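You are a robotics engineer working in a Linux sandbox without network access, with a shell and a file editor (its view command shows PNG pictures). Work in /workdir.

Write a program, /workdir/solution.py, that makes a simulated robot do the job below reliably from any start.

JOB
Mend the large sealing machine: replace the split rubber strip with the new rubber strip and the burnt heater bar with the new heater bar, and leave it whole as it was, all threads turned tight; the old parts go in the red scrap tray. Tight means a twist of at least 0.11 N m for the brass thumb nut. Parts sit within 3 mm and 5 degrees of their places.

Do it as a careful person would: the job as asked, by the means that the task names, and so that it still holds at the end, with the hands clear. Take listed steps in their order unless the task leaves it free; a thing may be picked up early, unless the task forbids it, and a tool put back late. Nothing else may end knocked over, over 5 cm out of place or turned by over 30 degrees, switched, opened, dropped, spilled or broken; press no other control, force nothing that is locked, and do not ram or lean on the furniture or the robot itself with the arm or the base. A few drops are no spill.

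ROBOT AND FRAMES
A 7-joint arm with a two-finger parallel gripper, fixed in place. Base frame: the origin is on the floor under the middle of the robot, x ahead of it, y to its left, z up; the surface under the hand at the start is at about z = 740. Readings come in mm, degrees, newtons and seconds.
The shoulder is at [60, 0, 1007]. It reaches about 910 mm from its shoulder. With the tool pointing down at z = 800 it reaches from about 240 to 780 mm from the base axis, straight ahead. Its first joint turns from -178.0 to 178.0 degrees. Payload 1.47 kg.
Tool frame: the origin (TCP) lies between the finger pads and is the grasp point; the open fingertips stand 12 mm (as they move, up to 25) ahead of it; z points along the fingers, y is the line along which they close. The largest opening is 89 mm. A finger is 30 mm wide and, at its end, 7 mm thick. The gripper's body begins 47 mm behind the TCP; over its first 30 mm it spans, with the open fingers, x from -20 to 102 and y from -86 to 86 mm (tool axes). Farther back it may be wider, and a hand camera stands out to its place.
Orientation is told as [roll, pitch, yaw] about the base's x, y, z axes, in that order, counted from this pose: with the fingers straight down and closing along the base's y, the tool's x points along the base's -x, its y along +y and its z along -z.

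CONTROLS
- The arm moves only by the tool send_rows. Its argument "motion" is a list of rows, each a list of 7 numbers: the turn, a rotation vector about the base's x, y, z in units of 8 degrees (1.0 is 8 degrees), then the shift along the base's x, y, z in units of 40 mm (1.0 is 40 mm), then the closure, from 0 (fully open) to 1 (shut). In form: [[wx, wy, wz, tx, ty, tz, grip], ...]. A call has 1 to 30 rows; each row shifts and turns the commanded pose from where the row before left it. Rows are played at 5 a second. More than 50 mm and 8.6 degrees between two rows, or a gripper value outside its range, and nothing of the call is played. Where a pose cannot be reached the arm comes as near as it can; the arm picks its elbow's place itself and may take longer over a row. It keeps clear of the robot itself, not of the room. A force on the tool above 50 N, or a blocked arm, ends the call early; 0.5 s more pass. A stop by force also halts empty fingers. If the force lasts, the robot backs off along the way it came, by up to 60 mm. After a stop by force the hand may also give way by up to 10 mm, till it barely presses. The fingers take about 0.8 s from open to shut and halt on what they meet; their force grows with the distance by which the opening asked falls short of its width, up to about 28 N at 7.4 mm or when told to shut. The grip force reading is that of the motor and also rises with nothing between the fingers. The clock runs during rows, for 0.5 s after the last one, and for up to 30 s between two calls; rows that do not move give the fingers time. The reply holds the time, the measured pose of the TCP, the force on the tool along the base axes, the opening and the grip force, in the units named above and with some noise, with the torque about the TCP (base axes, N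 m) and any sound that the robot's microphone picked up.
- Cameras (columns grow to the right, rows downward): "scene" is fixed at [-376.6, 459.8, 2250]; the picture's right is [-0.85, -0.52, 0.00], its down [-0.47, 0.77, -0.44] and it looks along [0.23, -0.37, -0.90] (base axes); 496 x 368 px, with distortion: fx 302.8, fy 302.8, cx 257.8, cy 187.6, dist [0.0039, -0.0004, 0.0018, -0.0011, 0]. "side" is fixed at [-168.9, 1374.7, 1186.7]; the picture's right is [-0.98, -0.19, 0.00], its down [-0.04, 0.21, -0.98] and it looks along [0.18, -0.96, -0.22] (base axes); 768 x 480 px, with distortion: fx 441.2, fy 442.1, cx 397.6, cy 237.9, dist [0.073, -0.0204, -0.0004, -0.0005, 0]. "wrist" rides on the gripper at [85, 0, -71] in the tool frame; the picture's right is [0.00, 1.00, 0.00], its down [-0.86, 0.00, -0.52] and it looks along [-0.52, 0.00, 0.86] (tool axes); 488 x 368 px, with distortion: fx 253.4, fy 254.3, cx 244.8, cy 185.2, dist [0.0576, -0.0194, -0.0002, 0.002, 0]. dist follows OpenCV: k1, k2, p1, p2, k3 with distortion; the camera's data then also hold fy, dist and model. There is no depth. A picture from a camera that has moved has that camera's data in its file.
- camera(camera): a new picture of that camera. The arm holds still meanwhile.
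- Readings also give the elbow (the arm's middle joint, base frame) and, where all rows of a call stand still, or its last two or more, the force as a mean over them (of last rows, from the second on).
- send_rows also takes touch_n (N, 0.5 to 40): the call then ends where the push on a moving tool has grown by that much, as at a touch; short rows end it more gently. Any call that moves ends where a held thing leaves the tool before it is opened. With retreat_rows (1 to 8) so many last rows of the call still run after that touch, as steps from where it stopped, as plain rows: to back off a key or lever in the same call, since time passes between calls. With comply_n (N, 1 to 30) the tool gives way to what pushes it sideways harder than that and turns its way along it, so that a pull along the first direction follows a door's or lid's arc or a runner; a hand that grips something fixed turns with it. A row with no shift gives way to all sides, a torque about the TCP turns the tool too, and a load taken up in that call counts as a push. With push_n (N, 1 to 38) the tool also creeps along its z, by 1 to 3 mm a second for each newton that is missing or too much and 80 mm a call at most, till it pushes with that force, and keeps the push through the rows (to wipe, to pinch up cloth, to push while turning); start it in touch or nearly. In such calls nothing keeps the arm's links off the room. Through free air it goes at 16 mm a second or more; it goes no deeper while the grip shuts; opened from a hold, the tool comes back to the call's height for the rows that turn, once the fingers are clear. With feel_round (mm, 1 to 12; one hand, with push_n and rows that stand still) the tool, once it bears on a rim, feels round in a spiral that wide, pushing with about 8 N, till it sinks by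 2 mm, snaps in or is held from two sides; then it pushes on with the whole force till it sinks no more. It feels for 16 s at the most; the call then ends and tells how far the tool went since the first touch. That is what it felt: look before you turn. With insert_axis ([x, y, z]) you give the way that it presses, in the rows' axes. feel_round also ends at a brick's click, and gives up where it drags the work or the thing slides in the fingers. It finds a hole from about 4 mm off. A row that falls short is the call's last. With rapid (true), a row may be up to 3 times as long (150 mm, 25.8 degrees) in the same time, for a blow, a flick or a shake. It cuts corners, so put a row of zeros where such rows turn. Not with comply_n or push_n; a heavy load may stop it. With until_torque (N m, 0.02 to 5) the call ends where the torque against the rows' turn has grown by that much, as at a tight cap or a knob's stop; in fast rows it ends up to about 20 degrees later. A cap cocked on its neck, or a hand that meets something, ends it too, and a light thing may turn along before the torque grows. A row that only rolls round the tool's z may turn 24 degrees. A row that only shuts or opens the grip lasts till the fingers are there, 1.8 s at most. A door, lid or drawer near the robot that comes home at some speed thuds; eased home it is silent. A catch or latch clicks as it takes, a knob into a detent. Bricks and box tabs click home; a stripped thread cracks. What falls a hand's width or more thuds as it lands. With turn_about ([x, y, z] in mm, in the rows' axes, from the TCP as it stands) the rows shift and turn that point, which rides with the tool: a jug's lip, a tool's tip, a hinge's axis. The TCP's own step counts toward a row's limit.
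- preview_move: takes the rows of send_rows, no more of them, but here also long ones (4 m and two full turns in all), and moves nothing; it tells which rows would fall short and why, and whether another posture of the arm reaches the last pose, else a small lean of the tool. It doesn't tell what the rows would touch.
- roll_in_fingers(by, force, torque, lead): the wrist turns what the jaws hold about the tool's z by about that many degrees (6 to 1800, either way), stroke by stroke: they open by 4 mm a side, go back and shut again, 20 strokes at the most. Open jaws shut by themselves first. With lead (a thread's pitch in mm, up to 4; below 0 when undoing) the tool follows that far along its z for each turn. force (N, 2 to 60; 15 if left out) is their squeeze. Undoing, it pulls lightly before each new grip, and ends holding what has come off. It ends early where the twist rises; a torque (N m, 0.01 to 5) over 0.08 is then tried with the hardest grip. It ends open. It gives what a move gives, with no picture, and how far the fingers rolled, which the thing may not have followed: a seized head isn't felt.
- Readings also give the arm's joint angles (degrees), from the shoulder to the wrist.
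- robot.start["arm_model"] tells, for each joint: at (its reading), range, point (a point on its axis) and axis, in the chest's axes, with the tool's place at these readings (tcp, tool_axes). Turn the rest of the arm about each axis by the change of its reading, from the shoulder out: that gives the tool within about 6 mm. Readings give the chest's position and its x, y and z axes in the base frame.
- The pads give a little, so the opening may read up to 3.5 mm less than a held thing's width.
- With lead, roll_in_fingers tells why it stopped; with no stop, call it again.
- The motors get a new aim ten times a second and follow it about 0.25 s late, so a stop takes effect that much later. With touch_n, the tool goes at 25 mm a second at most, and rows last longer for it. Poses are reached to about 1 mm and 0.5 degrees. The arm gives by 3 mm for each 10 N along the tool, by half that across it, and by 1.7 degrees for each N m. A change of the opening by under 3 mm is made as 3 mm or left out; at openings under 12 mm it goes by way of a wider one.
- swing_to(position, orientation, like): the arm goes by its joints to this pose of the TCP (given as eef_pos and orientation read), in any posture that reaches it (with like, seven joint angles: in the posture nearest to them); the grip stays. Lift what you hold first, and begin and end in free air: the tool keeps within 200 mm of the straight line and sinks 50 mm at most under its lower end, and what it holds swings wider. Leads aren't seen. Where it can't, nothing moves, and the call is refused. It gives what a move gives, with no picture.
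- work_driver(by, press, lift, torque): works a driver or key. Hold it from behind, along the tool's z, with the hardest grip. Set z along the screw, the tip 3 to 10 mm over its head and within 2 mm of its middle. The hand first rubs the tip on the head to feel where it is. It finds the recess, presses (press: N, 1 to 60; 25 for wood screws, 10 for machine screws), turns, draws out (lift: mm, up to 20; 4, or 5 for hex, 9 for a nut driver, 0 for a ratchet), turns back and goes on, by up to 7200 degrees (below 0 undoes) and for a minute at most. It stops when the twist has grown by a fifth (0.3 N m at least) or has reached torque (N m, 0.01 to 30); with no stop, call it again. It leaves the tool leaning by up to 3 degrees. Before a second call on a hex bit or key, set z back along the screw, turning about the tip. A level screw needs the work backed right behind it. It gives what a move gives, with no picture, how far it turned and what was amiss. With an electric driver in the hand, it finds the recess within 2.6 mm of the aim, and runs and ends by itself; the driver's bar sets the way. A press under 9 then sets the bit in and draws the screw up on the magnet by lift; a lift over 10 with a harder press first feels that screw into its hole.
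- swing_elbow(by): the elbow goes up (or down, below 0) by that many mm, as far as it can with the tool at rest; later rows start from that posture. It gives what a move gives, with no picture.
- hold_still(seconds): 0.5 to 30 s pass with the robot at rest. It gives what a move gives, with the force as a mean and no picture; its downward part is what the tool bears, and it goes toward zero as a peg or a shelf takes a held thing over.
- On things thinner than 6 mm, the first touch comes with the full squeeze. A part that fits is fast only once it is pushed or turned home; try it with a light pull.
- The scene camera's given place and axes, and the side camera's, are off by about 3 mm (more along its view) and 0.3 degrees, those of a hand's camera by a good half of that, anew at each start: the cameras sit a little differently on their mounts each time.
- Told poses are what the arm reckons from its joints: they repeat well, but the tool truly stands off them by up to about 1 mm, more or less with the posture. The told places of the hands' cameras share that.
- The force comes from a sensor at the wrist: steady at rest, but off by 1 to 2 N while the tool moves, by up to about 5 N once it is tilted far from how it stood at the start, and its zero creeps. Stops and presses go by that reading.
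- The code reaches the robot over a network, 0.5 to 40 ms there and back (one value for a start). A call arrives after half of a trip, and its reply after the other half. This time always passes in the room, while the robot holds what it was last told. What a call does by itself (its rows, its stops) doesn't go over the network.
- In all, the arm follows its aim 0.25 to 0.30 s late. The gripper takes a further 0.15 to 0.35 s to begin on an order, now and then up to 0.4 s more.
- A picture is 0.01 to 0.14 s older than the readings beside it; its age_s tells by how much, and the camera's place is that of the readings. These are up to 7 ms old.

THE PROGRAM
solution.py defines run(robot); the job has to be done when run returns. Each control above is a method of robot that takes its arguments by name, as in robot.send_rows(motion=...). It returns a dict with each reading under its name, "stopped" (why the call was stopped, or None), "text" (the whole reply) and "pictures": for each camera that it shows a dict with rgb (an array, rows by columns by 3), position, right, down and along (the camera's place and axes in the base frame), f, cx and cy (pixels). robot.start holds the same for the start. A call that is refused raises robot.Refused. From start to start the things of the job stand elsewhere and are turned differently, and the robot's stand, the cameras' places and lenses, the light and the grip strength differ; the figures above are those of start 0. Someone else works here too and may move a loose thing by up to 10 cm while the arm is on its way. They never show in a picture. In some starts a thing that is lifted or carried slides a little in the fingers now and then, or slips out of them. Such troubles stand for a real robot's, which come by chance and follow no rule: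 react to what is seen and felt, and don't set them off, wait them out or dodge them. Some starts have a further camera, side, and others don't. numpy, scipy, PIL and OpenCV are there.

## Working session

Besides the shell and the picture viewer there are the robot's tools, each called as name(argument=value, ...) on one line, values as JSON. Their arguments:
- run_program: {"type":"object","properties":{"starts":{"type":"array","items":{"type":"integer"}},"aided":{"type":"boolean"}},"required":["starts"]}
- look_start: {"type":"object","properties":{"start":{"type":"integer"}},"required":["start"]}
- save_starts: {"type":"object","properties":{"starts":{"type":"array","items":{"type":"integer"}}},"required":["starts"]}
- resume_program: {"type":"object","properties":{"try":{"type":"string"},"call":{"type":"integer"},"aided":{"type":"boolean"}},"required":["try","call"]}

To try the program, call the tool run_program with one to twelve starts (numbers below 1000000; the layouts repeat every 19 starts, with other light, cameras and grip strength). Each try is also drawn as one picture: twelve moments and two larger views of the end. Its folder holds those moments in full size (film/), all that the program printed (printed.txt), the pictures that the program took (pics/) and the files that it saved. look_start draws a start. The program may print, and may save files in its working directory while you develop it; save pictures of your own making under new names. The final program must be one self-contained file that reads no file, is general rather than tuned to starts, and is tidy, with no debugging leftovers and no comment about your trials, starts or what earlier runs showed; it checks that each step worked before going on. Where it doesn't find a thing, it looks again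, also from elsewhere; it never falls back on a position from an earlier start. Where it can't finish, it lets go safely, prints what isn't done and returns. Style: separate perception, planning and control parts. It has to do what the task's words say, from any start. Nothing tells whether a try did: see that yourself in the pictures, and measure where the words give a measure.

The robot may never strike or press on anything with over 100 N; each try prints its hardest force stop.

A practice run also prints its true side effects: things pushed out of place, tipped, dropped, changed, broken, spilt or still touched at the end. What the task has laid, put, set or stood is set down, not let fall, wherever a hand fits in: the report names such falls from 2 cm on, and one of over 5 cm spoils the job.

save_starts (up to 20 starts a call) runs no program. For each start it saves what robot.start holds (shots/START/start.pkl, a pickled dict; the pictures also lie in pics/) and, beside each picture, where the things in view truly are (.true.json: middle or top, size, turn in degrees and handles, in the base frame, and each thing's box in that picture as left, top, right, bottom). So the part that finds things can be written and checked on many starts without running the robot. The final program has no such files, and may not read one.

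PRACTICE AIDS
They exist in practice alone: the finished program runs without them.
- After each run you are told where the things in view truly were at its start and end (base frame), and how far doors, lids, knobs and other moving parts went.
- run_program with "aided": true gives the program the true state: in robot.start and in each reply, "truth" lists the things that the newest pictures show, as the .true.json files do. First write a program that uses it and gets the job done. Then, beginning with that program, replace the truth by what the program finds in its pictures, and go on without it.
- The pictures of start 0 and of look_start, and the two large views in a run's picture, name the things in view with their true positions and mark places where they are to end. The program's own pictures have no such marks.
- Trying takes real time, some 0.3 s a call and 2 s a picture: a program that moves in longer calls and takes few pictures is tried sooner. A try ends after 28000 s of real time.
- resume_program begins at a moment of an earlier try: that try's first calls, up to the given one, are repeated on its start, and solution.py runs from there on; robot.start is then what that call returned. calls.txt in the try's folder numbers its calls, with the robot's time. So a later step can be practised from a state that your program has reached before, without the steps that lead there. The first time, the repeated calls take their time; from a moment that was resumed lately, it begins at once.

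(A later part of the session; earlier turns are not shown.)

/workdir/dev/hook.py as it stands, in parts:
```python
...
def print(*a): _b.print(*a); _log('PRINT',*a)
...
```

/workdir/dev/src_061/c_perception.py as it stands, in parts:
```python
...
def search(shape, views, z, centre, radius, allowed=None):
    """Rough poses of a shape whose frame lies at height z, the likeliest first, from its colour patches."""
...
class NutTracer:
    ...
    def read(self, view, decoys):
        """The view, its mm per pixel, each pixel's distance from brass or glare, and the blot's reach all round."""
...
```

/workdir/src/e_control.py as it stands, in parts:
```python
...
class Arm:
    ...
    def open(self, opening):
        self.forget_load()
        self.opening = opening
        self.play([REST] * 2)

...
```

run_program(starts=[201,198,203], aided=true)

```text
start 201: the program ran to its end; ended at 1240 s after 698 calls; force stops 0; side effects: none; picture: runs/069_start201/film.png
truly, at the start (base frame, mm): large vacuum sealer middle [432.0, 359.0, 759.0], turned -95.0 degrees; new heater bar middle [515.0, 132.0, 746.0], turned 173.0 degrees; brass thumb nut middle [414.0, 482.0, 775.0], turned -95.0 degrees; brass thumb nut middle [394.0, 239.0, 774.0], turned -95.0 degrees; foam ring middle [446.0, 357.0, 769.0], turned -95.0 degrees; foam ring middle [522.0, 351.0, 769.0], turned -95.0 degrees; new rubber strip middle [665.0, 286.0, 747.0], turned -113.0 degrees; split rubber strip middle [563.0, 347.0, 768.0], turned -95.0 degrees; burnt heater bar middle [404.0, 361.0, 768.0], turned -95.0 degrees; scrap top [564.0, 5.0, 744.0], turned -103.0 degrees; large sealer lid middle [535.0, 350.0, 753.0], turned to 180.0 degrees (shut 0.0, open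 180.0); white card box lid flap middle [513.0, 519.0, 742.0], turned to -0.6 degrees (shut 90.0, open 0.0)
truly, at the end (base frame, mm): large vacuum sealer middle [434.0, 358.0, 759.0], turned -95.0 degrees; new heater bar middle [406.0, 360.0, 768.0], turned -95.0 degrees; brass thumb nut middle [417.0, 482.0, 775.0], turned 65.0 degrees; brass thumb nut middle [394.0, 239.0, 774.0], turned -53.0 degrees; foam ring middle [448.0, 356.0, 769.0], turned -95.0 degrees; foam ring middle [523.0, 349.0, 769.0], turned -95.0 degrees; new rubber strip middle [565.0, 345.0, 768.0], turned -95.0 degrees; split rubber strip middle [572.0, 31.0, 751.0], turned 166.0 degrees; burnt heater bar middle [566.0, 3.0, 750.0], turned 167.0 degrees; scrap top [565.0, 6.0, 744.0], turned -103.0 degrees; red scrap tray middle [565.0, 6.0, 751.0], turned -103.0 degrees; large sealer lid middle [537.0, 348.0, 753.0], turned to 180.0 degrees (shut 0.0, open 180.0)
truly, parts that move: large sealer lid turns from 0 (shut) to 180 (open) degrees: 180 at the start, 180 to 180 on the way, 180 at the end; white card box lid flap turns from 90 (shut) to 0 (open) degrees: -0.6 at the start, -0.6 to -0.3 on the way, -0.3 at the end; white card box right lid wing turns from 90 (shut) to 0 (open) degrees: 0.1 at the start, 0 to 0.1 on the way, 0.1 at the end; white card box lid turns from 90 (shut) to 0 (open) degrees: 0.1 at the start, 0 to 0.1 on the way, 0 at the end; white card box left lid wing turns from 90 (shut) to 0 (open) degrees: -0 at the start, -0 to -0 on the way, -0 at the end; white card box right back ear turns from 90 (shut) to 0 (open) degrees: 0 at the start, 0 to 0 on the way, 0 at the end
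Trouble: the machine was not where it had been.
Trouble: the machine was not where it had been.
Trouble: the machine was not where it had been.
Trouble: the machine was not where it had been.
A nut is tight, at 0.19 N m.
A nut is tight, at 0.21 N m.

start 198: the program ran to its end; ended at 1137 s after 628 calls; force stops 0; side effects: none; picture: runs/069_start198/film.png
truly, at the start (base frame, mm): large vacuum sealer middle [462.0, 368.0, 759.0], turned -90.0 degrees; new heater bar middle [515.0, 88.0, 746.0], turned 8.0 degrees; brass thumb nut middle [434.0, 489.0, 776.0], turned -90.0 degrees; brass thumb nut middle [434.0, 245.0, 774.0], turned -90.0 degrees; foam ring middle [476.0, 368.0, 769.0], turned -90.0 degrees; foam ring middle [552.0, 368.0, 769.0], turned -90.0 degrees; new rubber strip middle [699.0, 285.0, 747.0], turned -92.0 degrees; split rubber strip middle [594.0, 368.0, 768.0], turned -90.0 degrees; burnt heater bar middle [434.0, 368.0, 769.0], turned -90.0 degrees; scrap top [548.0, -24.0, 744.0], turned -90.0 degrees; red scrap tray middle [548.0, -24.0, 751.0], turned -90.0 degrees
truly, at the end (base frame, mm): large vacuum sealer middle [465.0, 367.0, 759.0], turned -91.0 degrees; new heater bar middle [437.0, 367.0, 769.0], turned 89.0 degrees; brass thumb nut middle [439.0, 489.0, 776.0], turned 120.0 degrees; brass thumb nut middle [435.0, 245.0, 774.0], turned -66.0 degrees; foam ring middle [479.0, 366.0, 769.0], turned -91.0 degrees; foam ring middle [555.0, 365.0, 769.0], turned -91.0 degrees; new rubber strip middle [597.0, 365.0, 768.0], turned -91.0 degrees; split rubber strip middle [549.0, 2.0, 751.0], turned -180.0 degrees; burnt heater bar middle [550.0, -26.0, 750.0], turned 180.0 degrees; scrap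 top [548.0, -24.0, 744.0], turned -90.0 degrees; red scrap tray middle [548.0, -24.0, 751.0], turned -90.0 degrees
truly, parts that move: white card box right lid wing turns from 90 (shut) to 0 (open) degrees: -0 at the start, -0 to -0 on the way, -0 at the end; large sealer lid turns from 0 (shut) to 180 (open) degrees: 180 at the start, 180 to 180 on the way, 180 at the end; white card box lid flap turns from 90 (shut) to 0 (open) degrees: -0.2 at the start, -0.3 to -0.1 on the way, -0.2 at the end; white card box lid turns from 90 (shut) to 0 (open) degrees: 0 at the start, 0 to 0 on the way, -0 at the end; white card box left lid wing turns from 90 (shut) to 0 (open) degrees: 0 at the start, 0 to 0 on the way, 0 at the end; white card box right back ear turns from 90 (shut) to 0 (open) degrees: -0 at the start, -0 to -0 on the way, -0 at the end; white card box back wall turns from 90 (shut) to 0 (open) degrees: 0 at the start, 0 to 0 on the way, -0 at the end
Trouble: the machine was not where it had been.
Trouble: the machine was not where it had been.
Trouble: the machine was not where it had been.
Trouble: the machine was not where it had been.
A nut is tight, at 0.19 N m.
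A nut is tight, at 0.18 N m.

start 203: the program ran to its end; ended at 1385 s after 791 calls; force stops 0; side effects: none; picture: runs/069_start203/film.png
truly, at the start (base frame, mm): large vacuum sealer middle [396.0, 252.0, 758.0], turned -88.0 degrees; new heater bar middle [604.0, 238.0, 746.0], turned -90.0 degrees; brass thumb nut middle [364.0, 373.0, 773.0], turned -88.0 degrees; brass thumb nut middle [373.0, 129.0, 773.0], turned -88.0 degrees; foam ring middle [410.0, 253.0, 768.0], turned -88.0 degrees; foam ring middle [486.0, 256.0, 768.0], turned -88.0 degrees; new rubber strip middle [654.0, 297.0, 747.0], turned -91.0 degrees; split rubber strip middle [528.0, 257.0, 767.0], turned -88.0 degrees; burnt heater bar middle [368.0, 251.0, 767.0], turned -88.0 degrees; scrap top [484.0, -22.0, 744.0], turned -98.0 degrees; large sealer lid middle [500.0, 256.0, 752.0], turned to 180.0 degrees (shut 0.0, open 180.0); red scrap tray middle [484.0, -22.0, 751.0], turned -98.0 degrees; leaflet middle [811.0, 184.0, 873.0], turned -98.0 degrees
truly, at the end (base frame, mm): large vacuum sealer middle [394.0, 253.0, 758.0], turned -88.0 degrees; new heater bar middle [367.0, 252.0, 767.0], turned -88.0 degrees; brass thumb nut middle [362.0, 374.0, 773.0], turned -111.0 degrees; brass thumb nut middle [371.0, 130.0, 773.0], turned 10.0 degrees; foam ring middle [408.0, 253.0, 768.0], turned -88.0 degrees; foam ring middle [484.0, 256.0, 768.0], turned -88.0 degrees; new rubber strip middle [526.0, 257.0, 767.0], turned -88.0 degrees; split rubber strip middle [488.0, 4.0, 751.0], turned 172.0 degrees; burnt heater bar middle [486.0, -23.0, 750.0], turned 171.0 degrees; scrap top [485.0, -21.0, 744.0], turned -98.0 degrees; red scrap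 tray middle [485.0, -21.0, 751.0], turned -98.0 degrees; large sealer lid middle [498.0, 256.0, 752.0], turned to 180.0 degrees (shut 0.0, open 180.0); leaflet middle [811.0, 184.0, 873.0], turned -98.0 degrees
truly, parts that move: large sealer lid turns from 0 (shut) to 180 (open) degrees: 180 at the start, 180 to 180 on the way, 180 at the end; white card box right lid wing turns from 90 (shut) to 0 (open) degrees: 0 at the start, 0 to 0 on the way, 0 at the end; white card box lid flap turns from 90 (shut) to 0 (open) degrees: 0 at the start, 0 to 0 on the way, 0 at the end; white card box right back ear turns from 90 (shut) to 0 (open) degrees: 0 at the start, 0 to 0 on the way, 0 at the end; white card box lid turns from 90 (shut) to 0 (open) degrees: 0 at the start, 0 to 0 on the way, 0 at the end; white card box left lid wing turns from 90 (shut) to 0 (open) degrees: 0 at the start, 0 to 0 on the way, 0 at the end
Trouble: the machine was not where it had been.
Trouble: the machine was not where it had been.
Trouble: the machine was not where it had been.
Trouble: the machine was not where it had been.
Trouble: the machine was not where it had been.
A nut is tight, at 0.19 N m.
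Trouble: the nut did not go over its stud.
A nut is tight, at 0.17 N m.
```

```bash
cd /workdir && for s in 201 198 203; do echo == $s; grep -n "PRINT\|< machine_here\|snap" runs/069_start$s/log.txt | cut -c1-170; done
```

```text
== 201
71:   < machine_here local -0.18 -0.15 0.00 -0.01
102:PRINT creep fit_strip 404.9 360.1 740.5 -94.89
229:PRINT refound 405.1 360.2 740.5 -94.97
230:PRINT Trouble: the machine was not where it had been.
316:   < machine_here local -0.32 -0.33 0.00 -0.10
330: . #158 2r d[0.0 0.0 -2.0] t298 p 564.1 346.2 793.2 o 0.0 0.1 -95.0 F -3.9 -4.2 8.9 T 0.08 0.07 0.04 w 10.8 q3 51 q7 -25  {'heard': 'snap'} TRUE 564 347 767 y-95 t0 7
381:   < machine_here local -0.29 -0.11 0.00 0.05
447:   < machine_here local 0.48 0.23 -0.00 0.11
513:PRINT creep lift_out_bar 405.1 360.2 740.5 -94.97
542:PRINT refound 405.7 359.9 740.5 -95.11
543:PRINT Trouble: the machine was not where it had been.
553:   < machine_here local -0.11 0.14 0.00 0.12
576:PRINT creep fit_bar 405.7 359.9 740.5 -95.11
670:PRINT refound 405.5 359.9 740.5 -95.11
671:PRINT Trouble: the machine was not where it had been.
757:   < machine_here local -0.00 0.29 -0.00 0.09
807:   < machine_here local -0.00 0.19 0.00 0.10
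853:PRINT creep start_nut 405.5 359.9 740.5 -95.11
882:PRINT refound 405.6 360.0 740.4 -95.16
883:PRINT Trouble: the machine was not where it had been.
891:  < machine_here local 0.00 -0.32 0.00 0.09
993:PRINT A nut is tight, at 0.19 N m.
1002:  < machine_here local 0.47 0.65 -0.00 0.04
1104:PRINT A nut is tight, at 0.21 N m.
== 198
71:   < machine_here local -0.36 0.43 -0.00 -0.03
99:PRINT creep fit_strip 434.1 367.8 741.2 -89.96
192:PRINT refound 434.2 367.6 741.2 -89.96
193:PRINT Trouble: the machine was not where it had been.
278:   < machine_here local -0.61 0.16 0.00 -0.11
294: . #145 2r d[0.0 0.0 -2.0] t266 p 594.3 367.1 793.0 o 0.4 -0.5 90.0 F -5.7 -3.8 9.8 T -0.02 -0.03 0.01 w 10.7 q3 7 q7 127  {'heard': 'snap'} TRUE 594 368 768 y-90 t1 
345:   < machine_here local -0.49 0.49 0.00 -0.09
418:   < machine_here local -0.15 1.07 -0.00 -0.13
485:PRINT creep lift_out_bar 434.2 367.6 741.2 -89.96
514:PRINT refound 435.1 367.7 741.2 -90.17
515:PRINT Trouble: the machine was not where it had been.
525:   < machine_here local -0.08 0.08 -0.00 0.05
548:PRINT creep fit_bar 435.1 367.7 741.2 -90.17
643:PRINT refound 435.2 367.8 741.2 -90.13
644:PRINT Trouble: the machine was not where it had been.
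729:   < machine_here local 0.00 -0.24 0.00 -0.07
756:PRINT creep start_nut 435.2 367.8 741.2 -90.13
785:PRINT refound 435.3 367.8 741.1 -90.24
786:PRINT Trouble: the machine was not where it had been.
794:  < machine_here local -0.00 0.11 -0.00 0.04
896:PRINT A nut is tight, at 0.19 N m.
905:  < machine_here local 0.36 1.19 0.00 -0.15
1004:PRINT A nut is tight, at 0.18 N m.
== 203
71:   < machine_here local 0.18 0.56 -0.00 0.02
100:PRINT creep fit_strip 367.5 252.1 740.2 -87.77
193:PRINT refound 367.6 252.3 740.2 -87.87
194:PRINT Trouble: the machine was not where it had been.
280:   < machine_here local 0.74 0.49 0.00 0.06
296: . #148 2r d[0.0 0.0 -2.0] t272 p 528.3 257.4 792.9 o -0.2 -0.1 -87.8 F -5.4 -5.2 14.6 T 0.02 0.08 -0.09 w 11.1 q3 68 q7 -28  {'heard': 'snap'} TRUE 528 257 767 y-88 
348:   < machine_here local 0.48 -0.03 -0.00 0.03
448:   < machine_here local 0.12 -0.07 -0.00 -0.12
508:PRINT creep lift_out_bar 367.6 252.3 740.2 -87.87
537:PRINT refound 378.8 272.7 740.2 -92.87
538:PRINT Trouble: the machine was not where it had been.
568:PRINT refound 366.6 252.3 740.2 -87.85
569:PRINT Trouble: the machine was not where it had been.
579:   < machine_here local 0.06 -0.18 0.00 -0.05
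602:PRINT creep fit_bar 366.6 252.3 740.2 -87.85
693:PRINT refound 366.5 252.5 740.2 -87.91
694:PRINT Trouble: the machine was not where it had been.
780:   < machine_here local -0.00 -0.18 0.00 -0.03
815:PRINT creep start_nut 366.5 252.5 740.2 -87.91
841:PRINT refound 366.4 252.5 740.2 -87.94
842:PRINT Trouble: the machine was not where it had been.
850:  < machine_here local 0.00 0.07 0.00 0.02
958:PRINT A nut is tight, at 0.19 N m.
967:  < machine_here local -0.62 -0.56 0.00 -0.07
1060:PRINT Trouble: the nut did not go over its stud.
1098:  < machine_here local -0.22 0.04 0.00 -0.01
1212:PRINT A nut is tight, at 0.17 N m.
```

```bash
cd /workdir && sed -n 508,570p runs/069_start203/log.txt | cut -c1-190; echo ...; sed -n 958,1125p runs/069_start203/log.txt | cut -c1-210
```

```text
PRINT creep lift_out_bar 367.6 252.3 740.2 -87.87
 > lift_out_bar
  > reach_into_machine burnt heater bar 22
   . #326 2r d[0.0 0.0 0.0] t580 p 404.9 377.6 819.3 o 0.0 0.4 2.4 F 0.3 -0.2 -0.1 T 0.01 0.03 0.00 w 21.9 q3 77 q7 -97   
   . #327 22r d[-22.9 -45.1 27.0] t585 p 381.9 332.9 846.5 o 0.0 -0.3 -92.9 F 0.3 -0.2 0.0 T 0.01 0.02 0.00 w 21.9 q3 77 q7 -12   
   . #328 2r d[0.0 0.0 0.0] t586 p 381.8 332.9 846.4 o -0.1 -0.3 -92.9 F 0.4 -0.1 -0.2 T 0.00 0.04 0.00 w 21.9 q3 77 q7 -12   
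     view 32
   > machine_here
      fit v32 n1 foot0 0.11 0.03 m6.36 z740.2 
    > refind_machine
     . #330 25r d[81.9 -64.4 146.6] t592 p 464.0 268.2 993.3 o -0.1 0.1 177.0 F 0.4 -0.2 -0.1 T 0.01 0.03 0.00 w 21.9 q3 68 q7 40   
     . #331 2r d[0.0 0.0 0.0] t592 p 463.9 268.2 993.2 o -0.1 0.1 177.0 F 0.4 -0.2 -0.1 T 0.01 0.04 0.00 w 21.9 q3 68 q7 40   
       view 33
     . #333 30r d[-10.2 0.8 -0.2] t599 p 453.6 269.1 992.4 o 0.1 0.2 -2.9 F 0.5 -0.3 -0.2 T 0.02 0.05 0.00 w 21.9 q3 82 q7 -140   
     . #334 2r d[0.0 0.0 0.0] t600 p 453.6 269.1 992.5 o 0.1 0.2 -3.0 F 0.4 -0.2 -0.1 T 0.02 0.04 0.00 w 21.9 q3 82 q7 -140   
     . #335 2r d[0.0 0.0 0.0] t601 p 453.6 269.1 992.5 o 0.1 0.2 -3.0 F 0.4 -0.2 -0.1 T 0.01 0.04 -0.01 w 21.9 q3 82 q7 -140   
       view 34
       fit v34 n2 foot0 0.21 0.29 m4.98 z740.2 
       fit v34 n2 foot0 1.00 0.50 m2.28 z740.2 
       fit v34 n2 foot0 0.57 0.09 m5.14 z740.2 
       fit v34 n2 foot0 0.57 0.06 m5.24 z740.2 
     . #337 30r d[-82.3 -144.4 -142.4] t608 p 371.7 124.0 850.5 o 0.0 -0.2 -170.3 F 0.4 -0.1 -0.2 T 0.00 0.05 0.00 w 21.9 q3 65 q7 -18   
     . #338 6r d[0.0 0.0 0.0] t610 p 371.6 124.1 850.4 o 0.0 -0.2 -177.9 F 0.5 -0.2 -0.2 T 0.01 0.07 0.00 w 21.9 q3 65 q7 -10   
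     . #339 2r d[0.0 0.0 0.0] t611 p 371.6 124.1 850.4 o 0.0 -0.2 -177.9 F 0.4 -0.2 -0.1 T 0.02 0.05 0.00 w 21.9 q3 65 q7 -10   
       view 35
     . #341 27r d[-9.1 244.4 -0.1] t617 p 362.9 368.5 850.3 o 0.0 -0.1 -88.2 F 0.5 -0.1 -0.1 T 0.00 0.06 0.00 w 21.9 q3 117 q7 -60   
     . #342 2r d[0.0 0.0 0.0] t618 p 362.9 368.5 850.3 o 0.0 -0.1 -88.2 F 0.5 0.0 -0.1 T -0.01 0.07 0.00 w 21.9 q3 117 q7 -60   
       view 36
       fit v36 n4 foot0 1.00 0.39 m2.81 z740.2 
PRINT refound 378.8 272.7 740.2 -92.87
PRINT Trouble: the machine was not where it had been.
> scrap burnt heater bar
 > lift_out_bar
  > reach_into_machine burnt heater bar 22
   . #344 2r d[0.0 0.0 0.0] t619 p 362.9 368.5 850.3 o 0.0 -0.1 -88.2 F 0.5 -0.1 0.0 T -0.01 0.07 0.00 w 21.9 q3 117 q7 -60   
   . #345 7r d[19.1 -36.0 -4.0] t621 p 381.2 332.6 846.9 o 0.0 0.4 -92.7 F 0.4 -0.3 0.0 T 0.02 0.05 0.00 w 21.9 q3 114 q7 -60   
   . #346 2r d[0.0 0.0 0.0] t622 p 381.2 332.7 846.9 o 0.0 0.4 -92.7 F 0.4 -0.2 -0.1 T 0.02 0.05 0.00 w 21.9 q3 114 q7 -60   
     view 37
   > machine_here
      fit v37 n1 foot0 0.09 0.04 m6.37 z740.2 
    > refind_machine
     . #348 26r d[72.5 -63.7 146.1] t628 p 454.4 269.0 992.4 o -0.2 -0.1 -2.6 F 0.4 -0.3 -0.1 T 0.03 0.06 0.00 w 21.9 q3 124 q7 -144   
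     . #349 2r d[0.0 0.0 0.0] t629 p 454.4 269.0 992.3 o -0.2 -0.1 -2.6 F 0.5 -0.3 0.1 T 0.03 0.07 0.00 w 21.9 q3 124 q7 -144   
       view 38
     . #351 30r d[9.3 -0.5 0.7] t636 p 463.9 268.3 993.0 o 0.2 -0.1 176.8 F 0.4 -0.2 0.0 T 0.02 0.04 0.00 w 21.9 q3 127 q7 34   
     . #352 2r d[0.0 0.0 0.0] t636 p 463.7 268.3 992.9 o 0.2 -0.1 176.8 F 0.5 -0.2 0.1 T 0.02 0.06 0.00 w 21.9 q3 127 q7 34   
     . #353 2r d[0.0 0.0 0.0] t637 p 463.7 268.3 992.9 o 0.2 -0.1 176.8 F 0.3 -0.3 0.1 T 0.03 0.04 0.00 w 21.9 q3 127 q7 34   
       view 39
       fit v39 n2 foot0 0.21 0.26 m5.13 z740.2 
       fit v39 n2 foot0 1.00 0.91 m0.47 z740.2 
       fit v39 n2 foot0 0.59 0.10 m5.09 z740.2 
       fit v39 n2 foot0 0.57 0.05 m5.29 z740.2 
       fit v39 n2 foot0 0.21 0.36 m4.78 z740.2 
     . #355 11r d[-92.5 -138.0 -142.8] t641 p 370.5 130.9 850.6 o 0.0 0.1 -177.9 F 0.5 -0.1 0.1 T 0.00 0.07 0.00 w 21.9 q3 127 q7 41   
     . #356 2r d[0.0 0.0 0.0] t642 p 370.6 130.9 850.7 o 0.0 0.1 -177.9 F 0.5 -0.1 0.1 T 0.01 0.07 0.00 w 21.9 q3 127 q7 41   
       view 40
     . #358 27r d[-8.3 243.3 -0.4] t648 p 363.0 374.0 850.0 o 0.0 -0.1 -87.9 F 0.6 -0.3 -0.1 T 0.03 0.07 0.00 w 21.9 q3 146 q7 -49   
     . #359 2r d[0.0 0.0 0.0] t649 p 363.0 374.0 850.0 o 0.0 -0.1 -87.9 F 0.4 -0.2 -0.1 T 0.02 0.04 0.00 w 21.9 q3 146 q7 -49   
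       view 41
       fit v41 n4 foot0 1.00 0.80 m1.02 z740.2 
PRINT refound 366.6 252.3 740.2 -87.85
PRINT Trouble: the machine was not where it had been.
> scrap burnt heater bar
...
PRINT A nut is tight, at 0.19 N m.
STEP 12 at call 582
> start_nut -1
 > look_at_stud -1
  . #583 12r d[-9.2 244.0 22.9] t1066 p 361.6 375.0 829.9 o -0.1 0.2 -88.0 F 0.6 -0.3 -0.3 T 0.03 0.07 0.01 w 0.0 q3 124 q7 -61   
  . #584 2r d[0.0 0.0 0.0] t1067 p 361.6 374.9 830.0 o -0.1 0.2 -88.0 F 0.5 -0.3 -0.2 T 0.02 0.06 0.00 w 0.0 q3 124 q7 -61   
    view 67
  > machine_here
     fit v67 n1 foot0 1.00 1.00 m0.06 z740.2 
  < machine_here local -0.62 -0.56 0.00 -0.07
 > pick_nut thumb nut 1.9821406297671444
  . #586 2r d[0.0 0.0 0.0] t1068 p 361.6 374.9 830.0 o -0.1 0.2 -88.0 F 0.6 -0.3 -0.4 T 0.03 0.07 0.00 w 26.7 q3 124 q7 -61   
  . #587 7r d[43.5 3.1 0.6] t1070 p 405.2 378.1 830.3 o 0.0 -0.3 -87.9 F 0.5 -0.4 -0.3 T 0.03 0.06 0.00 w 26.7 q3 126 q7 -66   
  . #588 2r d[0.0 0.0 0.0] t1071 p 405.2 378.0 830.3 o 0.0 -0.3 -87.9 F 0.4 -0.4 -0.3 T 0.04 0.05 0.00 w 26.7 q3 126 q7 -66   
    view 68
  > follow
     fit v68 n1 foot0 1.00 1.00 m0.09 z764.3 
     fit v68 n1 foot0 1.00 1.00 m0.10 z764.3 
  < follow 0.4 thumb nut 404.2 378.3 764.3 y2.2 p-0.0 foot 0 TRUE 405 377 773 y-79 t0 764 783
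  . #590 2r d[-0.1 0.0 0.3] t1072 p 405.9 377.9 831.3 o -0.1 0.2 -88.0 F 0.5 -0.3 -0.4 T 0.03 0.07 0.00 w 26.7 q3 126 q7 -66   
  . #591 2r d[0.0 0.0 0.0] t1073 p 405.9 377.9 831.3 o -0.1 0.2 -87.9 F 0.5 -0.4 -0.3 T 0.04 0.07 0.00 w 26.7 q3 126 q7 -66   
    view 69
  > follow
     fit v69 n1 foot0 1.00 1.00 m0.16 z764.3 
     fit v69 n2 foot0 1.00 1.00 m0.16 z764.3 
  < follow 0.3 thumb nut 404.2 378.4 764.3 y2.1 p-0.0 foot 0 TRUE 405 377 773 y-79 t0 764 783
  . #593 2r d[0.0 0.0 0.0] t1074 p 405.9 377.9 831.3 o -0.1 0.2 -87.9 F 0.5 -0.4 -0.4 T 0.04 0.06 0.00 w 26.7 q3 126 q7 -66   
  . #594 2r d[-1.7 0.5 -18.7] t1075 p 404.4 378.5 812.5 o 0.0 -0.3 -87.9 F 0.3 -0.3 -0.4 T 0.03 0.05 0.00 w 26.7 q3 128 q7 -67   
  . #595 2r d[0.0 0.0 -1.9] touch t1076 p 404.4 378.0 810.4 o 0.0 -0.3 -87.9 F 0.6 -0.3 -0.5 T 0.03 0.06 0.00 w 26.7 q3 128 q7 -67   
  . #596 8r d[0.0 0.0 -9.8] touch t1078 p 404.0 378.5 800.8 o 0.0 -0.3 -87.9 F 0.3 -0.3 -0.4 T 0.03 0.04 0.00 w 26.7 q3 130 q7 -67   
  . #597 2r d[0.0 0.0 0.0] t1080 p 404.0 378.5 800.8 o 0.0 -0.3 -87.9 F 0.5 -0.3 -0.3 T 0.02 0.04 0.00 w 20.8 q3 130 q7 -67   
  . #598 2r d[0.0 0.0 0.0] t1081 p 404.0 378.4 800.8 o 0.0 -0.3 -87.9 F 0.4 -0.3 -0.5 T 0.02 0.05 0.00 w 26.7 q3 130 q7 -67   
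  . #599 17r d[0.0 0.0 -0.2] t1085 p 403.7 378.0 800.9 o 0.0 0.0 2.0 F 0.5 -0.4 -0.5 T 0.04 0.07 0.00 w 26.7 q3 145 q7 -149   
  . #600 2r d[0.0 0.0 0.0] t1086 p 403.7 378.0 800.9 o 0.0 0.0 2.0 F 0.6 -0.5 -0.4 T 0.05 0.08 0.00 w 20.8 q3 145 q7 -149   
 > feel_onto_stud 1.9821406297671444
  > carry_nut
   . #601 9r d[0.0 0.0 15.9] touch t1089 p 404.0 378.6 817.5 o 0.0 -0.1 2.0 F 0.4 -0.5 -0.7 T 0.05 0.05 0.00 w 20.8 q3 144 q7 -148   TRUE 405 378 790 y-78 t0 780 799
   . #602 7r d[-42.7 -3.6 -0.7] t1091 p 361.4 374.6 816.4 o 0.0 0.4 2.0 F 0.5 -0.6 -0.6 T 0.07 0.06 0.00 w 20.8 q3 144 q7 -143   TRUE 362 374 789 y-78 t0 779 799
  . #603 2r d[-0.1 0.4 -1.4] t1092 p 361.7 374.7 815.2 o 0.0 -0.1 2.0 F 0.5 -0.4 -0.6 T 0.04 0.06 0.00 w 20.8 q3 144 q7 -142   TRUE 363 374 788 y-78 t0 778 797
  . #604 4r d[-0.4 0.3 -0.2] t1093 p 360.8 376.0 814.5 o 0.0 -0.1 2.0 F 0.3 -0.4 -0.6 T 0.05 0.03 0.00 w 20.8 q3 144 q7 -142   TRUE 362 376 787 y-78 t0 778 797
  . #605 4r d[0.5 -1.0 0.5] t1094 p 361.4 375.0 815.1 o 0.0 -0.1 2.0 F 0.5 -0.4 -0.6 T 0.04 0.06 0.00 w 20.8 q3 144 q7 -142   TRUE 363 375 788 y-78 t0 778 797
  . #606 22r d[0.0 0.0 -12.1] touch t1096 p 361.4 374.5 811.8 o 0.0 -0.1 2.0 F 0.5 -0.5 -0.5 T 0.03 0.06 0.00 w 20.8 q3 144 q7 -143 stopped in row 7: the force on the tool chang  TRUE 363 374 785 y-78 t0 775 79
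  > carry_nut
   . #607 4r d[0.0 0.0 5.0] touch t1098 p 361.4 374.8 817.6 o 0.1 -0.1 2.0 F 0.3 -0.4 -0.8 T 0.03 0.04 0.00 w 20.8 q3 144 q7 -142   TRUE 363 375 790 y-78 t0 781 800
   . #608 2r d[-0.1 0.2 -0.8] t1099 p 361.4 374.6 817.4 o 0.0 -0.1 2.0 F 0.4 -0.4 -0.7 T 0.04 0.05 0.00 w 20.8 q3 144 q7 -142   TRUE 363 374 790 y-78 t0 780 799
  . #609 2r d[-0.1 0.4 -2.4] t1100 p 361.5 375.1 814.1 o 0.0 0.4 2.0 F 0.4 -0.5 -0.7 T 0.06 0.05 0.00 w 20.8 q3 144 q7 -143   TRUE 363 375 787 y-78 t0 777 796
  . #610 20r d[0.0 0.0 -11.1] touch t1101 p 361.8 374.6 812.1 o -0.1 0.4 2.0 F 0.6 -1.0 -0.5 T 0.04 0.06 0.00 w 20.8 q3 144 q7 -143 stopped in row 7: the force on the tool chang  TRUE 363 374 785 y-78 t0 775 79
  > carry_nut
   . #611 4r d[0.0 0.0 4.7] touch t1103 p 360.9 375.3 817.6 o 0.0 0.4 2.0 F 0.4 -0.6 -0.7 T 0.06 0.06 0.00 w 20.8 q3 144 q7 -143   TRUE 362 375 790 y-78 t0 780 800
   . #612 2r d[0.5 -0.7 -0.8] t1104 p 361.9 374.5 816.5 o 0.0 -0.1 2.0 F 0.4 -0.5 -0.8 T 0.06 0.06 -0.01 w 20.8 q3 144 q7 -143   TRUE 363 374 789 y-78 t0 779 798
  . #613 2r d[-0.5 0.1 -1.5] t1105 p 360.9 374.2 815.1 o 0.0 -0.1 2.0 F 0.5 -0.4 -0.8 T 0.05 0.07 0.00 w 20.8 q3 144 q7 -143   TRUE 362 374 788 y-78 t0 778 797
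  . #614 4r d[0.5 0.4 -0.1] t1106 p 362.1 374.8 814.2 o 0.0 -0.1 2.0 F 0.6 -0.6 -0.8 T 0.06 0.07 0.01 w 20.8 q3 144 q7 -143   TRUE 363 374 787 y-78 t0 777 796
  . #615 4r d[-0.7 -0.2 0.8] t1108 p 360.9 374.5 814.7 o 0.0 -0.1 2.0 F 0.5 -0.5 -0.6 T 0.05 0.07 0.01 w 20.8 q3 144 q7 -143   TRUE 362 374 787 y-78 t0 778 797
  . #616 4r d[0.5 0.1 0.3] t1109 p 361.8 374.6 815.9 o 0.0 0.4 2.0 F 0.5 -0.4 -0.5 T 0.04 0.07 0.00 w 20.8 q3 144 q7 -143   TRUE 363 374 788 y-78 t0 779 798
  . #617 23r d[0.0 0.0 -12.9] touch t1111 p 362.0 374.5 812.0 o -0.1 0.4 2.0 F 0.5 -0.7 -0.6 T 0.07 0.07 0.00 w 20.8 q3 144 q7 -144 stopped in row 8: the force on the tool chang  TRUE 363 374 784 y-78 t0 775 79
  > carry_nut
   . #618 4r d[0.0 0.0 4.8] touch t1112 p 361.7 374.7 816.6 o 0.0 0.4 2.0 F 0.3 -0.5 -0.7 T 0.05 0.04 0.00 w 20.8 q3 143 q7 -143   TRUE 363 374 789 y-78 t0 780 799
   . #619 2r d[-0.0 0.8 0.2] t1113 p 361.4 375.6 817.7 o 0.0 -0.1 2.0 F 0.4 -0.4 -0.8 T 0.05 0.04 0.00 w 20.8 q3 143 q7 -143   TRUE 363 375 790 y-78 t0 781 800
  . #620 2r d[0.3 -0.1 -2.7] t1114 p 361.5 375.4 814.2 o 0.0 -0.1 2.0 F 0.3 -0.3 -0.6 T 0.03 0.04 0.00 w 20.8 q3 143 q7 -143   TRUE 363 375 787 y-78 t0 777 796
  . #621 20r d[0.0 0.0 -11.2] touch t1116 p 361.6 375.9 812.8 o 0.0 -0.1 2.0 F 0.4 -0.4 0.0 T 0.04 0.06 0.00 w 20.8 q3 143 q7 -143 stopped in row 5: the force on the tool chang  TRUE 363 375 786 y-78 t0 776 795
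  > carry_nut
   . #622 4r d[0.0 0.0 4.0] touch t1117 p 361.3 375.6 817.3 o 0.0 -0.1 2.0 F 0.3 -0.5 -0.6 T 0.06 0.04 0.00 w 20.8 q3 143 q7 -143   TRUE 363 375 790 y-78 t0 780 799
   . #623 2r d[-0.7 -0.7 -0.5] t1118 p 361.8 374.6 816.0 o 0.0 -0.1 2.0 F 0.3 -0.4 -0.6 T 0.04 0.05 0.00 w 20.8 q3 143 q7 -143   TRUE 363 374 788 y-78 t0 779 798
  . #624 2r d[-1.2 0.3 -1.0] t1119 p 359.5 375.4 815.8 o 0.0 -0.1 2.0 F 0.5 -0.3 -0.7 T 0.02 0.07 0.00 w 20.8 q3 143 q7 -143   TRUE 361 375 788 y-78 t0 779 798
  . #625 4r d[1.1 -0.5 -0.8] t1120 p 361.2 374.9 814.3 o 0.0 0.4 1.5 F 0.5 -0.5 -0.6 T 0.05 0.06 0.01 w 20.8 q3 143 q7 -143   TRUE 362 374 787 y-78 t0 777 797
  . #626 20r d[0.0 0.0 -11.3] touch t1122 p 361.5 374.4 811.7 o -0.1 0.4 1.5 F 0.6 -0.6 -0.7 T 0.03 0.02 0.00 w 20.8 q3 143 q7 -144 stopped in row 7: the force on the tool chang  TRUE 363 374 784 y-78 t0 775 79
  > carry_nut
   . #627 4r d[0.0 0.0 5.1] touch t1124 p 360.6 374.5 817.4 o 0.0 0.4 1.5 F 0.5 -0.4 -0.6 T 0.04 0.07 0.00 w 20.8 q3 142 q7 -143   TRUE 362 374 790 y-78 t0 780 799
   . #628 2r d[1.4 0.1 -0.6] t1125 p 362.5 374.5 817.2 o 0.0 -0.1 2.0 F 0.5 -0.4 -0.7 T 0.03 0.07 0.00 w 20.8 q3 142 q7 -143   TRUE 364 374 790 y-78 t0 780 799
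  . #629 2r d[-0.5 0.1 -2.2] t1126 p 362.5 374.5 814.8 o 0.0 -0.1 2.0 F 0.4 -0.4 -0.7 T 0.03 0.05 0.01 w 20.8 q3 142 q7 -143   TRUE 364 374 787 y-78 t0 778 797
  . #630 4r d[-0.5 0.1 0.2] t1127 p 361.8 374.4 815.0 o 0.0 -0.1 2.0 F 0.4 -0.4 -0.6 T 0.04 0.05 0.00 w 20.8 q3 142 q7 -143   TRUE 363 374 788 y-78 t0 778 797
  . #631 22r d[0.0 0.0 -12.0] touch t1129 p 361.9 374.7 812.3 o 0.0 -0.1 2.0 F 0.4 -0.9 0.0 T 0.03 0.06 0.00 w 20.8 q3 142 q7 -144 stopped in row 6: the force on the tool chang  TRUE 363 374 785 y-78 t0 775 794
  > carry_nut
   . #632 4r d[0.0 0.0 4.5] touch t1130 p 361.4 375.1 816.5 o 0.0 -0.1 2.0 F 0.4 -0.3 -0.6 T 0.02 0.06 0.00 w 20.8 q3 142 q7 -143   TRUE 363 375 789 y-78 t0 779 799
   . #633 2r d[-0.3 0.8 0.3] t1131 p 361.6 376.0 817.5 o 0.0 -0.1 2.0 F 0.5 -0.4 -0.6 T 0.05 0.06 0.00 w 20.8 q3 142 q7 -143   TRUE 363 376 790 y-78 t0 780 799
  . #634 2r d[-0.5 -0.1 -2.5] t1132 p 360.6 376.0 814.2 o 0.0 0.5 2.0 F 0.3 -0.4 -0.6 T 0.04 0.04 0.00 w 20.8 q3 142 q7 -144   TRUE 362 375 787 y-78 t0 777 796
  . #635 4r d[0.5 -0.1 0.8] t1133 p 360.9 375.0 815.8 o 0.0 0.0 2.0 F 0.4 -0.5 -0.7 T 0.05 0.06 0.00 w 20.8 q3 142 q7 -143   TRUE 362 375 788 y-78 t0 779 798
  . #636 4r d[0.2 0.9 -0.8] t1135 p 361.8 376.1 814.5 o 0.0 -0.1 2.0 F 0.4 -0.3 -0.7 T 0.03 0.05 0.01 w 20.8 q3 142 q7 -144   TRUE 363 376 787 y-78 t0 778 797
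  . #637 4r d[-0.7 -0.2 0.5] t1136 p 360.4 376.1 815.1 o 0.0 -0.1 2.0 F 0.5 -0.4 -0.7 T 0.03 0.07 0.00 w 20.8 q3 142 q7 -143   TRUE 362 376 788 y-78 t0 778 797
  . #638 4r d[0.7 -0.2 -0.1] t1138 p 361.7 375.9 815.2 o 0.0 -0.1 2.0 F 0.3 -0.4 -0.5 T 0.04 0.03 0.00 w 20.8 q3 142 q7 -144   TRUE 363 376 788 y-78 t0 778 797
  . #639 4r d[-0.6 -0.0 -0.2] t1139 p 360.6 375.6 814.4 o 0.0 0.0 2.0 F 0.4 -0.3 -0.7 T 0.03 0.06 0.00 w 20.8 q3 142 q7 -144   TRUE 362 375 787 y-78 t0 777 796
  . #640 4r d[0.5 0.3 0.6] t1140 p 361.5 376.8 815.1 o 0.0 -0.1 2.0 F 0.4 -0.4 -0.6 T 0.03 0.05 0.00 w 20.8 q3 142 q7 -144   TRUE 362 376 788 y-78 t0 778 797
  . #641 4r d[-0.4 -0.9 -0.1] t1142 p 360.4 375.0 815.3 o 0.0 -0.1 2.0 F 0.4 -0.4 -0.7 T 0.04 0.05 0.00 w 20.8 q3 141 q7 -144   TRUE 362 375 788 y-78 t0 778 797
  . #642 22r d[0.0 0.0 -12.3] touch t1144 p 360.6 375.5 812.9 o 0.0 -0.1 2.0 F 0.5 -0.2 -0.1 T 0.05 0.04 0.00 w 20.8 q3 142 q7 -144 stopped in row 7: the force on the tool chang  TRUE 362 375 786 y-78 t0 776 79
  > carry_nut
   . #643 3r d[0.0 0.0 3.9] touch t1145 p 360.8 375.1 817.0 o 0.0 0.0 2.0 F 0.3 -0.5 -0.8 T 0.05 0.03 0.00 w 20.8 q3 141 q7 -144   TRUE 362 375 789 y-78 t0 780 799
   . #644 2r d[0.1 -1.0 -0.2] t1146 p 361.1 374.2 816.8 o 0.0 0.0 2.0 F 0.4 -0.3 -0.7 T 0.03 0.04 0.00 w 20.8 q3 141 q7 -144   TRUE 362 374 789 y-78 t0 780 799
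  . #645 2r d[-0.2 -0.1 -1.8] t1146 p 361.0 374.4 814.4 o 0.0 -0.1 2.0 F 0.3 -0.4 -0.6 T 0.04 0.05 0.00 w 20.8 q3 141 q7 -144   TRUE 362 374 787 y-78 t0 777 797
  . #646 4r d[-0.1 -0.3 0.6] t1148 p 360.5 374.3 815.9 o -0.1 0.5 2.0 F 0.4 -0.3 -0.5 T 0.03 0.04 0.00 w 20.8 q3 141 q7 -144   TRUE 361 374 788 y-78 t0 779 798
  . #647 4r d[0.4 -0.2 -0.9] t1149 p 360.7 373.8 814.8 o 0.0 0.0 2.0 F 0.3 -0.2 -0.6 T 0.02 0.04 0.00 w 20.8 q3 141 q7 -144   TRUE 362 373 787 y-78 t0 778 797
  . #648 21r d[0.0 0.0 -11.8] touch t1151 p 361.4 374.1 811.9 o 0.0 -0.1 2.0 F 0.8 -0.4 -0.9 T 0.05 0.01 0.00 w 20.8 q3 141 q7 -144 stopped in row 8: the force on the tool chang  TRUE 362 374 784 y-78 t0 775 79
  > carry_nut
   . #649 4r d[0.0 0.0 4.9] touch t1153 p 361.0 373.9 817.2 o 0.0 0.0 2.0 F 0.2 -0.5 -0.8 T 0.05 0.03 -0.01 w 20.8 q3 140 q7 -144   TRUE 362 374 790 y-78 t0 780 799
   . #650 2r d[1.3 1.5 -0.4] t1154 p 362.0 375.5 816.9 o 0.0 0.0 2.0 F 0.4 -0.6 -0.8 T 0.06 0.05 0.00 w 20.8 q3 141 q7 -144   TRUE 364 375 789 y-78 t0 780 799
  . #651 2r d[0.3 -0.1 -1.9] t1154 p 362.4 375.5 814.6 o 0.0 0.0 2.0 F 0.4 -0.5 -0.7 T 0.05 0.05 0.00 w 20.8 q3 141 q7 -144   TRUE 364 375 787 y-78 t0 778 797
  . #652 21r d[0.0 0.0 -11.6] touch t1156 p 362.5 375.9 812.9 o 0.0 0.0 2.0 F 0.3 -0.4 -0.1 T 0.04 0.05 -0.01 w 20.8 q3 141 q7 -144 stopped in row 6: the force on the tool chang  TRUE 364 375 786 y-78 t0 776 79
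  > carry_nut
   . #653 3r d[0.0 0.0 3.9] touch t1157 p 362.2 375.7 817.0 o 0.0 0.0 2.0 F 0.4 -0.4 -0.8 T 0.04 0.06 -0.01 w 20.8 q3 140 q7 -144   TRUE 364 375 790 y-78 t0 780 799
   . #654 2r d[-1.9 -0.3 -0.2] t1158 p 360.3 375.1 816.9 o 0.0 0.0 2.0 F 0.4 -0.3 -0.8 T 0.03 0.06 0.00 w 20.8 q3 140 q7 -144   TRUE 362 375 789 y-78 t0 780 799
  . #655 2r d[-0.0 0.3 -1.9] t1159 p 360.6 375.3 814.7 o 0.0 0.0 2.0 F 0.3 -0.3 -0.7 T 0.03 0.05 0.01 w 20.8 q3 141 q7 -144   TRUE 362 375 787 y-78 t0 778 797
  . #656 4r d[-0.3 0.1 0.3] t1161 p 360.4 375.4 815.1 o 0.0 0.0 2.0 F 0.4 -0.3 -0.6 T 0.03 0.06 0.00 w 20.8 q3 140 q7 -144   TRUE 362 375 788 y-78 t0 778 797
  . #657 22r d[0.0 0.0 -12.1] touch t1162 p 360.6 375.8 812.9 o 0.0 0.0 2.0 F 0.3 -0.3 -0.2 T 0.02 0.04 0.00 w 20.8 q3 141 q7 -144 stopped in row 7: the force on the tool chang  TRUE 362 375 786 y-78 t0 776 795
PRINT Trouble: the nut did not go over its stud.
> start_nut -1
 > recover_nut -1
  > park_nut -1
   > carry_nut
    . #658 3r d[0.0 0.0 3.9] touch t1164 p 360.3 375.7 816.8 o 0.0 0.0 2.0 F 0.4 -0.4 -0.6 T 0.05 0.05 0.00 w 20.8 q3 140 q7 -144   TRUE 362 375 789 y-78 t0 780 799
    . #659 7r d[43.7 2.2 0.0] t1166 p 403.9 377.7 816.6 o 0.0 0.0 2.0 F 0.3 -0.4 -0.7 T 0.03 0.04 0.00 w 20.8 q3 141 q7 -150   TRUE 405 377 789 y-78 t0 780 799
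   > set_down
    . #660 15r d[0.0 0.0 -19.7] touch t1169 p 404.1 377.9 801.0 o 0.0 0.0 2.0 F 0.2 -0.5 0.0 T 0.04 0.06 0.01 w 20.8 q3 142 q7 -151 stopped in row 14: the force on the tool chan  TRUE 405 377 774 y-78 t0 764 78
    . #661 2r d[0.0 0.0 0.0] t1170 p 404.1 377.9 800.9 o 0.0 0.0 2.0 F 0.4 -0.5 -0.4 T 0.06 0.05 0.00 w 27.5 q3 142 q7 -151   
    . #662 2r d[0.0 0.0 20.0] t1171 p 403.9 377.6 820.9 o 0.0 0.0 2.0 F 0.2 -0.4 -0.5 T 0.04 0.03 -0.01 w 27.5 q3 140 q7 -150   
  > find thumb nut
   . #663 19r d[10.5 -62.9 139.1] t1176 p 414.8 314.5 960.2 o 0.1 -0.1 -42.7 F 0.3 -0.6 -0.5 T 0.06 0.04 0.00 w 27.5 q3 116 q7 -98   
   . #664 2r d[0.0 0.0 0.0] t1176 p 414.8 314.6 960.2 o 0.1 -0.1 -42.7 F 0.4 -0.5 -0.4 T 0.05 0.06 0.00 w 27.5 q3 116 q7 -98   
     view 70
   . #666 2r d[0.0 0.0 0.0] t1178 p 414.8 314.6 960.2 o 0.1 -0.1 -42.7 F 0.4 -0.5 -0.4 T 0.06 0.06 0.00 w 27.5 q3 116 q7 -98   
   . #667 2r d[0.0 0.0 0.0] t1179 p 414.8 314.6 960.2 o 0.1 -0.1 -42.7 F 0.3 -0.5 -0.4 T 0.05 0.03 -0.01 w 60.5 q3 116 q7 -98   
   . #668 19r d[-35.4 62.2 -143.2] t1183 p 379.0 376.4 817.6 o 0.1 -0.3 2.8 F 0.2 -0.4 -0.4 T 0.05 0.03 0.00 w 60.5 q3 139 q7 -148   
   . #669 2r d[0.0 0.0 0.0] t1184 p 379.0 376.4 817.6 o 0.1 -0.3 2.8 F 0.2 -0.3 -0.4 T 0.03 0.03 -0.01 w 60.5 q3 139 q7 -148   
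     view 71
   . #671 21r d[24.3 26.5 -0.6] t1189 p 403.5 403.7 817.1 o -0.2 0.2 -87.2 F 0.2 -0.4 -0.3 T 0.04 0.03 0.00 w 60.5 q3 126 q7 -68   
   . #672 2r d[0.0 0.0 0.0] t1190 p 403.4 403.7 817.1 o -0.2 0.2 -87.2 F 0.3 -0.4 -0.2 T 0.04 0.03 0.00 w 60.5 q3 126 q7 -68   
     view 72
   . #674 21r d[26.0 -24.6 -0.1] t1195 p 429.8 378.5 816.4 o 0.1 0.1 -177.3 F 0.4 -0.3 -0.3 T 0.03 0.06 0.00 w 60.5 q3 112 q7 10   
   . #675 2r d[0.0 0.0 0.0] t1196 p 429.8 378.5 816.3 o 0.1 0.1 -177.3 F 0.4 -0.3 -0.3 T 0.02 0.05 0.00 w 60.5 q3 112 q7 10   
     view 73
   . #677 21r d[-24.2 -25.6 0.7] t1201 p 405.5 352.8 817.7 o 0.0 -0.1 92.4 F 0.2 -0.4 -0.4 T 0.03 0.03 0.00 w 60.5 q3 100 q7 92   
   . #678 2r d[0.0 0.0 0.0] t1202 p 405.6 352.7 817.7 o 0.0 -0.1 92.4 F 0.2 -0.4 -0.4 T 0.05 0.03 0.00 w 60.5 q3 100 q7 92   
     view 74
   > find
   < find 0.00 mid 404.5 378.4 773.2 tilt 4 head -107 TRUE 405 377 773 y-78 t0 764 783
 > look_at_stud -1
  . #680 30r d[-43.4 21.6 12.6] t1212 p 362.0 374.4 829.7 o 0.1 -0.1 -87.9 F 0.2 -0.3 -0.1 T 0.03 0.04 0.00 w 60.5 q3 137 q7 -54   
  . #681 3r d[0.0 0.0 0.0] t1213 p 362.2 374.3 829.6 o 0.1 -0.1 -87.9 F 0.4 -0.3 -0.4 T 0.03 0.06 0.00 w 60.5 q3 137 q7 -54   
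  . #682 2r d[0.0 0.0 0.0] t1214 p 362.2 374.3 829.7 o 0.1 -0.1 -87.9 F 0.4 -0.4 -0.4 T 0.03 0.06 0.00 w 60.5 q3 137 q7 -54   
    view 75
  > machine_here
     fit v75 n1 foot0 1.00 1.00 m0.05 z740.2 
  < machine_here local -0.22 0.04 0.00 -0.01
 > pick_nut thumb nut 2.047977634153881
  . #684 2r d[0.0 0.0 0.0] t1216 p 362.2 374.3 829.7 o 0.1 -0.1 -87.9 F 0.4 -0.4 -0.4 T 0.03 0.07 0.00 w 26.5 q3 137 q7 -54   
  . #685 7r d[42.2 3.9 0.8] t1218 p 404.0 378.5 830.1 o 0.1 -0.1 -87.9 F 0.3 -0.5 -0.4 T 0.06 0.04 0.00 w 26.5 q3 138 q7 -60   
  . #686 2r d[0.0 0.0 0.0] t1218 p 404.0 378.4 830.3 o 0.1 -0.1 -87.9 F 0.3 -0.4 -0.4 T 0.04 0.04 -0.01 w 26.5 q3 138 q7 -60   
    view 76
  > follow
     fit v76 n1 foot0 1.00 1.00 m0.11 z764.2 
     fit v76 n1 foot0 1.00 1.00 m0.11 z764.2 
  < follow 0.1 thumb nut 404.3 378.1 764.2 y0.2 p-0.0 foot 0 TRUE 405 377 773 y-78 t0 764 783
  . #688 2r d[0.4 -0.2 0.2] t1220 p 404.0 378.4 830.2 o 0.1 -0.1 -87.9 F 0.3 -0.5 -0.3 T 0.06 0.03 0.00 w 26.5 q3 138 q7 -60   
  . #689 2r d[0.0 0.0 0.0] t1220 p 404.1 378.4 830.2 o 0.1 -0.1 -87.9 F 0.3 -0.5 -0.5 T 0.05 0.03 0.00 w 26.5 q3 138 q7 -60   
    view 77
  > follow
     fit v77 n1 foot0 1.00 1.00 m0.14 z764.2 
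     fit v77 n2 foot0 0.99 1.00 m0.14 z764.2 
  < follow 0.0 thumb nut 404.4 378.1 764.2 y0.7 p-0.0 foot 0 TRUE 405 377 773 y-78 t0 764 783
  . #691 2r d[0.0 0.0 0.0] t1222 p 404.0 378.4 830.2 o 0.1 -0.1 -87.9 F 0.4 -0.5 -0.4 T 0.05 0.05 -0.01 w 26.5 q3 138 q7 -60   
  . #692 2r d[0.4 -0.3 -17.7] t1222 p 405.6 377.9 813.3 o -0.4 0.4 -88.0 F 0.2 -0.5 -0.2 T 0.06 0.02 0.00 w 26.5 q3 139 q7 -62   
  . #693 2r d[0.0 0.0 -2.8] touch t1223 p 405.4 378.1 810.1 o -0.4 0.4 -88.0 F 0.4 -0.5 -0.2 T 0.05 0.05 0.00 w 26.5 q3 139 q7 -62   
  . #694 8r d[0.0 0.0 -9.6] touch t1226 p 405.2 377.6 800.0 o -0.4 0.4 -87.9 F 0.3 -0.4 -0.4 T 0.05 0.03 0.00 w 26.5 q3 140 q7 -63   
  . #695 2r d[0.0 0.0 0.0] t1227 p 405.1 377.6 800.1 o -0.4 0.4 -87.9 F 0.1 -0.2 -0.1 T 0.06 0.02 0.00 w 20.8 q3 140 q7 -63   
  . #696 2r d[0.0 0.0 0.0] t1228 p 405.1 377.6 800.1 o -0.4 0.4 -87.9 F 0.4 -0.5 -0.4 T 0.06 0.05 0.00 w 26.5 q3 140 q7 -63   
  . #697 17r d[-0.3 0.5 0.4] t1232 p 405.4 377.5 800.3 o 0.2 0.0 2.0 F 0.3 -0.5 -0.4 T 0.07 0.04 0.00 w 26.5 q3 154 q7 -146   
  . #698 2r d[0.0 0.0 0.0] t1234 p 405.4 377.5 800.4 o 0.2 0.0 2.0 F 0.2 -0.5 0.0 T 0.06 0.04 0.00 w 20.8 q3 154 q7 -146   
 > feel_onto_stud 2.047977634153881
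  > carry_nut
   . #699 9r d[0.0 0.0 16.0] touch t1236 p 404.9 378.0 816.1 o 0.2 0.0 2.0 F 0.4 -0.6 -0.6 T 0.07 0.06 -0.01 w 20.8 q3 153 q7 -145   TRUE 405 378 789 y-78 t0 780 799
```

```bash
cd /workdir && python - <<'E'
import glob,re,os
rows=[]
for f in sorted(glob.glob('runs/0[3-6]*/log.txt')):
    L=open(f).read().split('\n')
    for i,l in enumerate(L):
        if l.strip().startswith('> feel_onto_stud'):
            ind=len(l)-len(l.lstrip()); n=0; q=None; ok=True
            for m in L[i+1:]:
                if len(m)-len(m.lstrip())<=ind and not m.startswith('DROP'):
                    ok='did not go' not in m
                    if 'slipped' in m: ok=None
                    break
                if '> carry_nut' in m: n+=1
                g=re.search(r'q3 (-?\d+)',m)
                if g and q is None: q=int(g.group(1))
            if ok is not None and q is not None: rows.append((q,n,ok,f))
import numpy as np
print(len(rows))
for lo,hi in((-200,-60),(-60,-20),(-20,20),(20,60),(60,100),(100,200)):
    r=[x for x in rows if lo<=x[0]<hi]
    if r: print(lo,hi,len(r),'mean tries',round(np.mean([x[1] for x in r]),2),'first',round(np.mean([x[1]==1 for x in r]),2),'fail',sum(not x[2] for x in r))
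print([x for x in rows if not x[2]])
E
```

```text
17
-20 20 2 mean tries 1.0 first 1.0 fail 0
20 60 7 mean tries 1.29 first 0.86 fail 0
60 100 5 mean tries 2.0 first 0.8 fail 0
100 200 3 mean tries 5.0 first 0.0 fail 1
[(144, 10, False, 'runs/069_start203/log.txt')]
```

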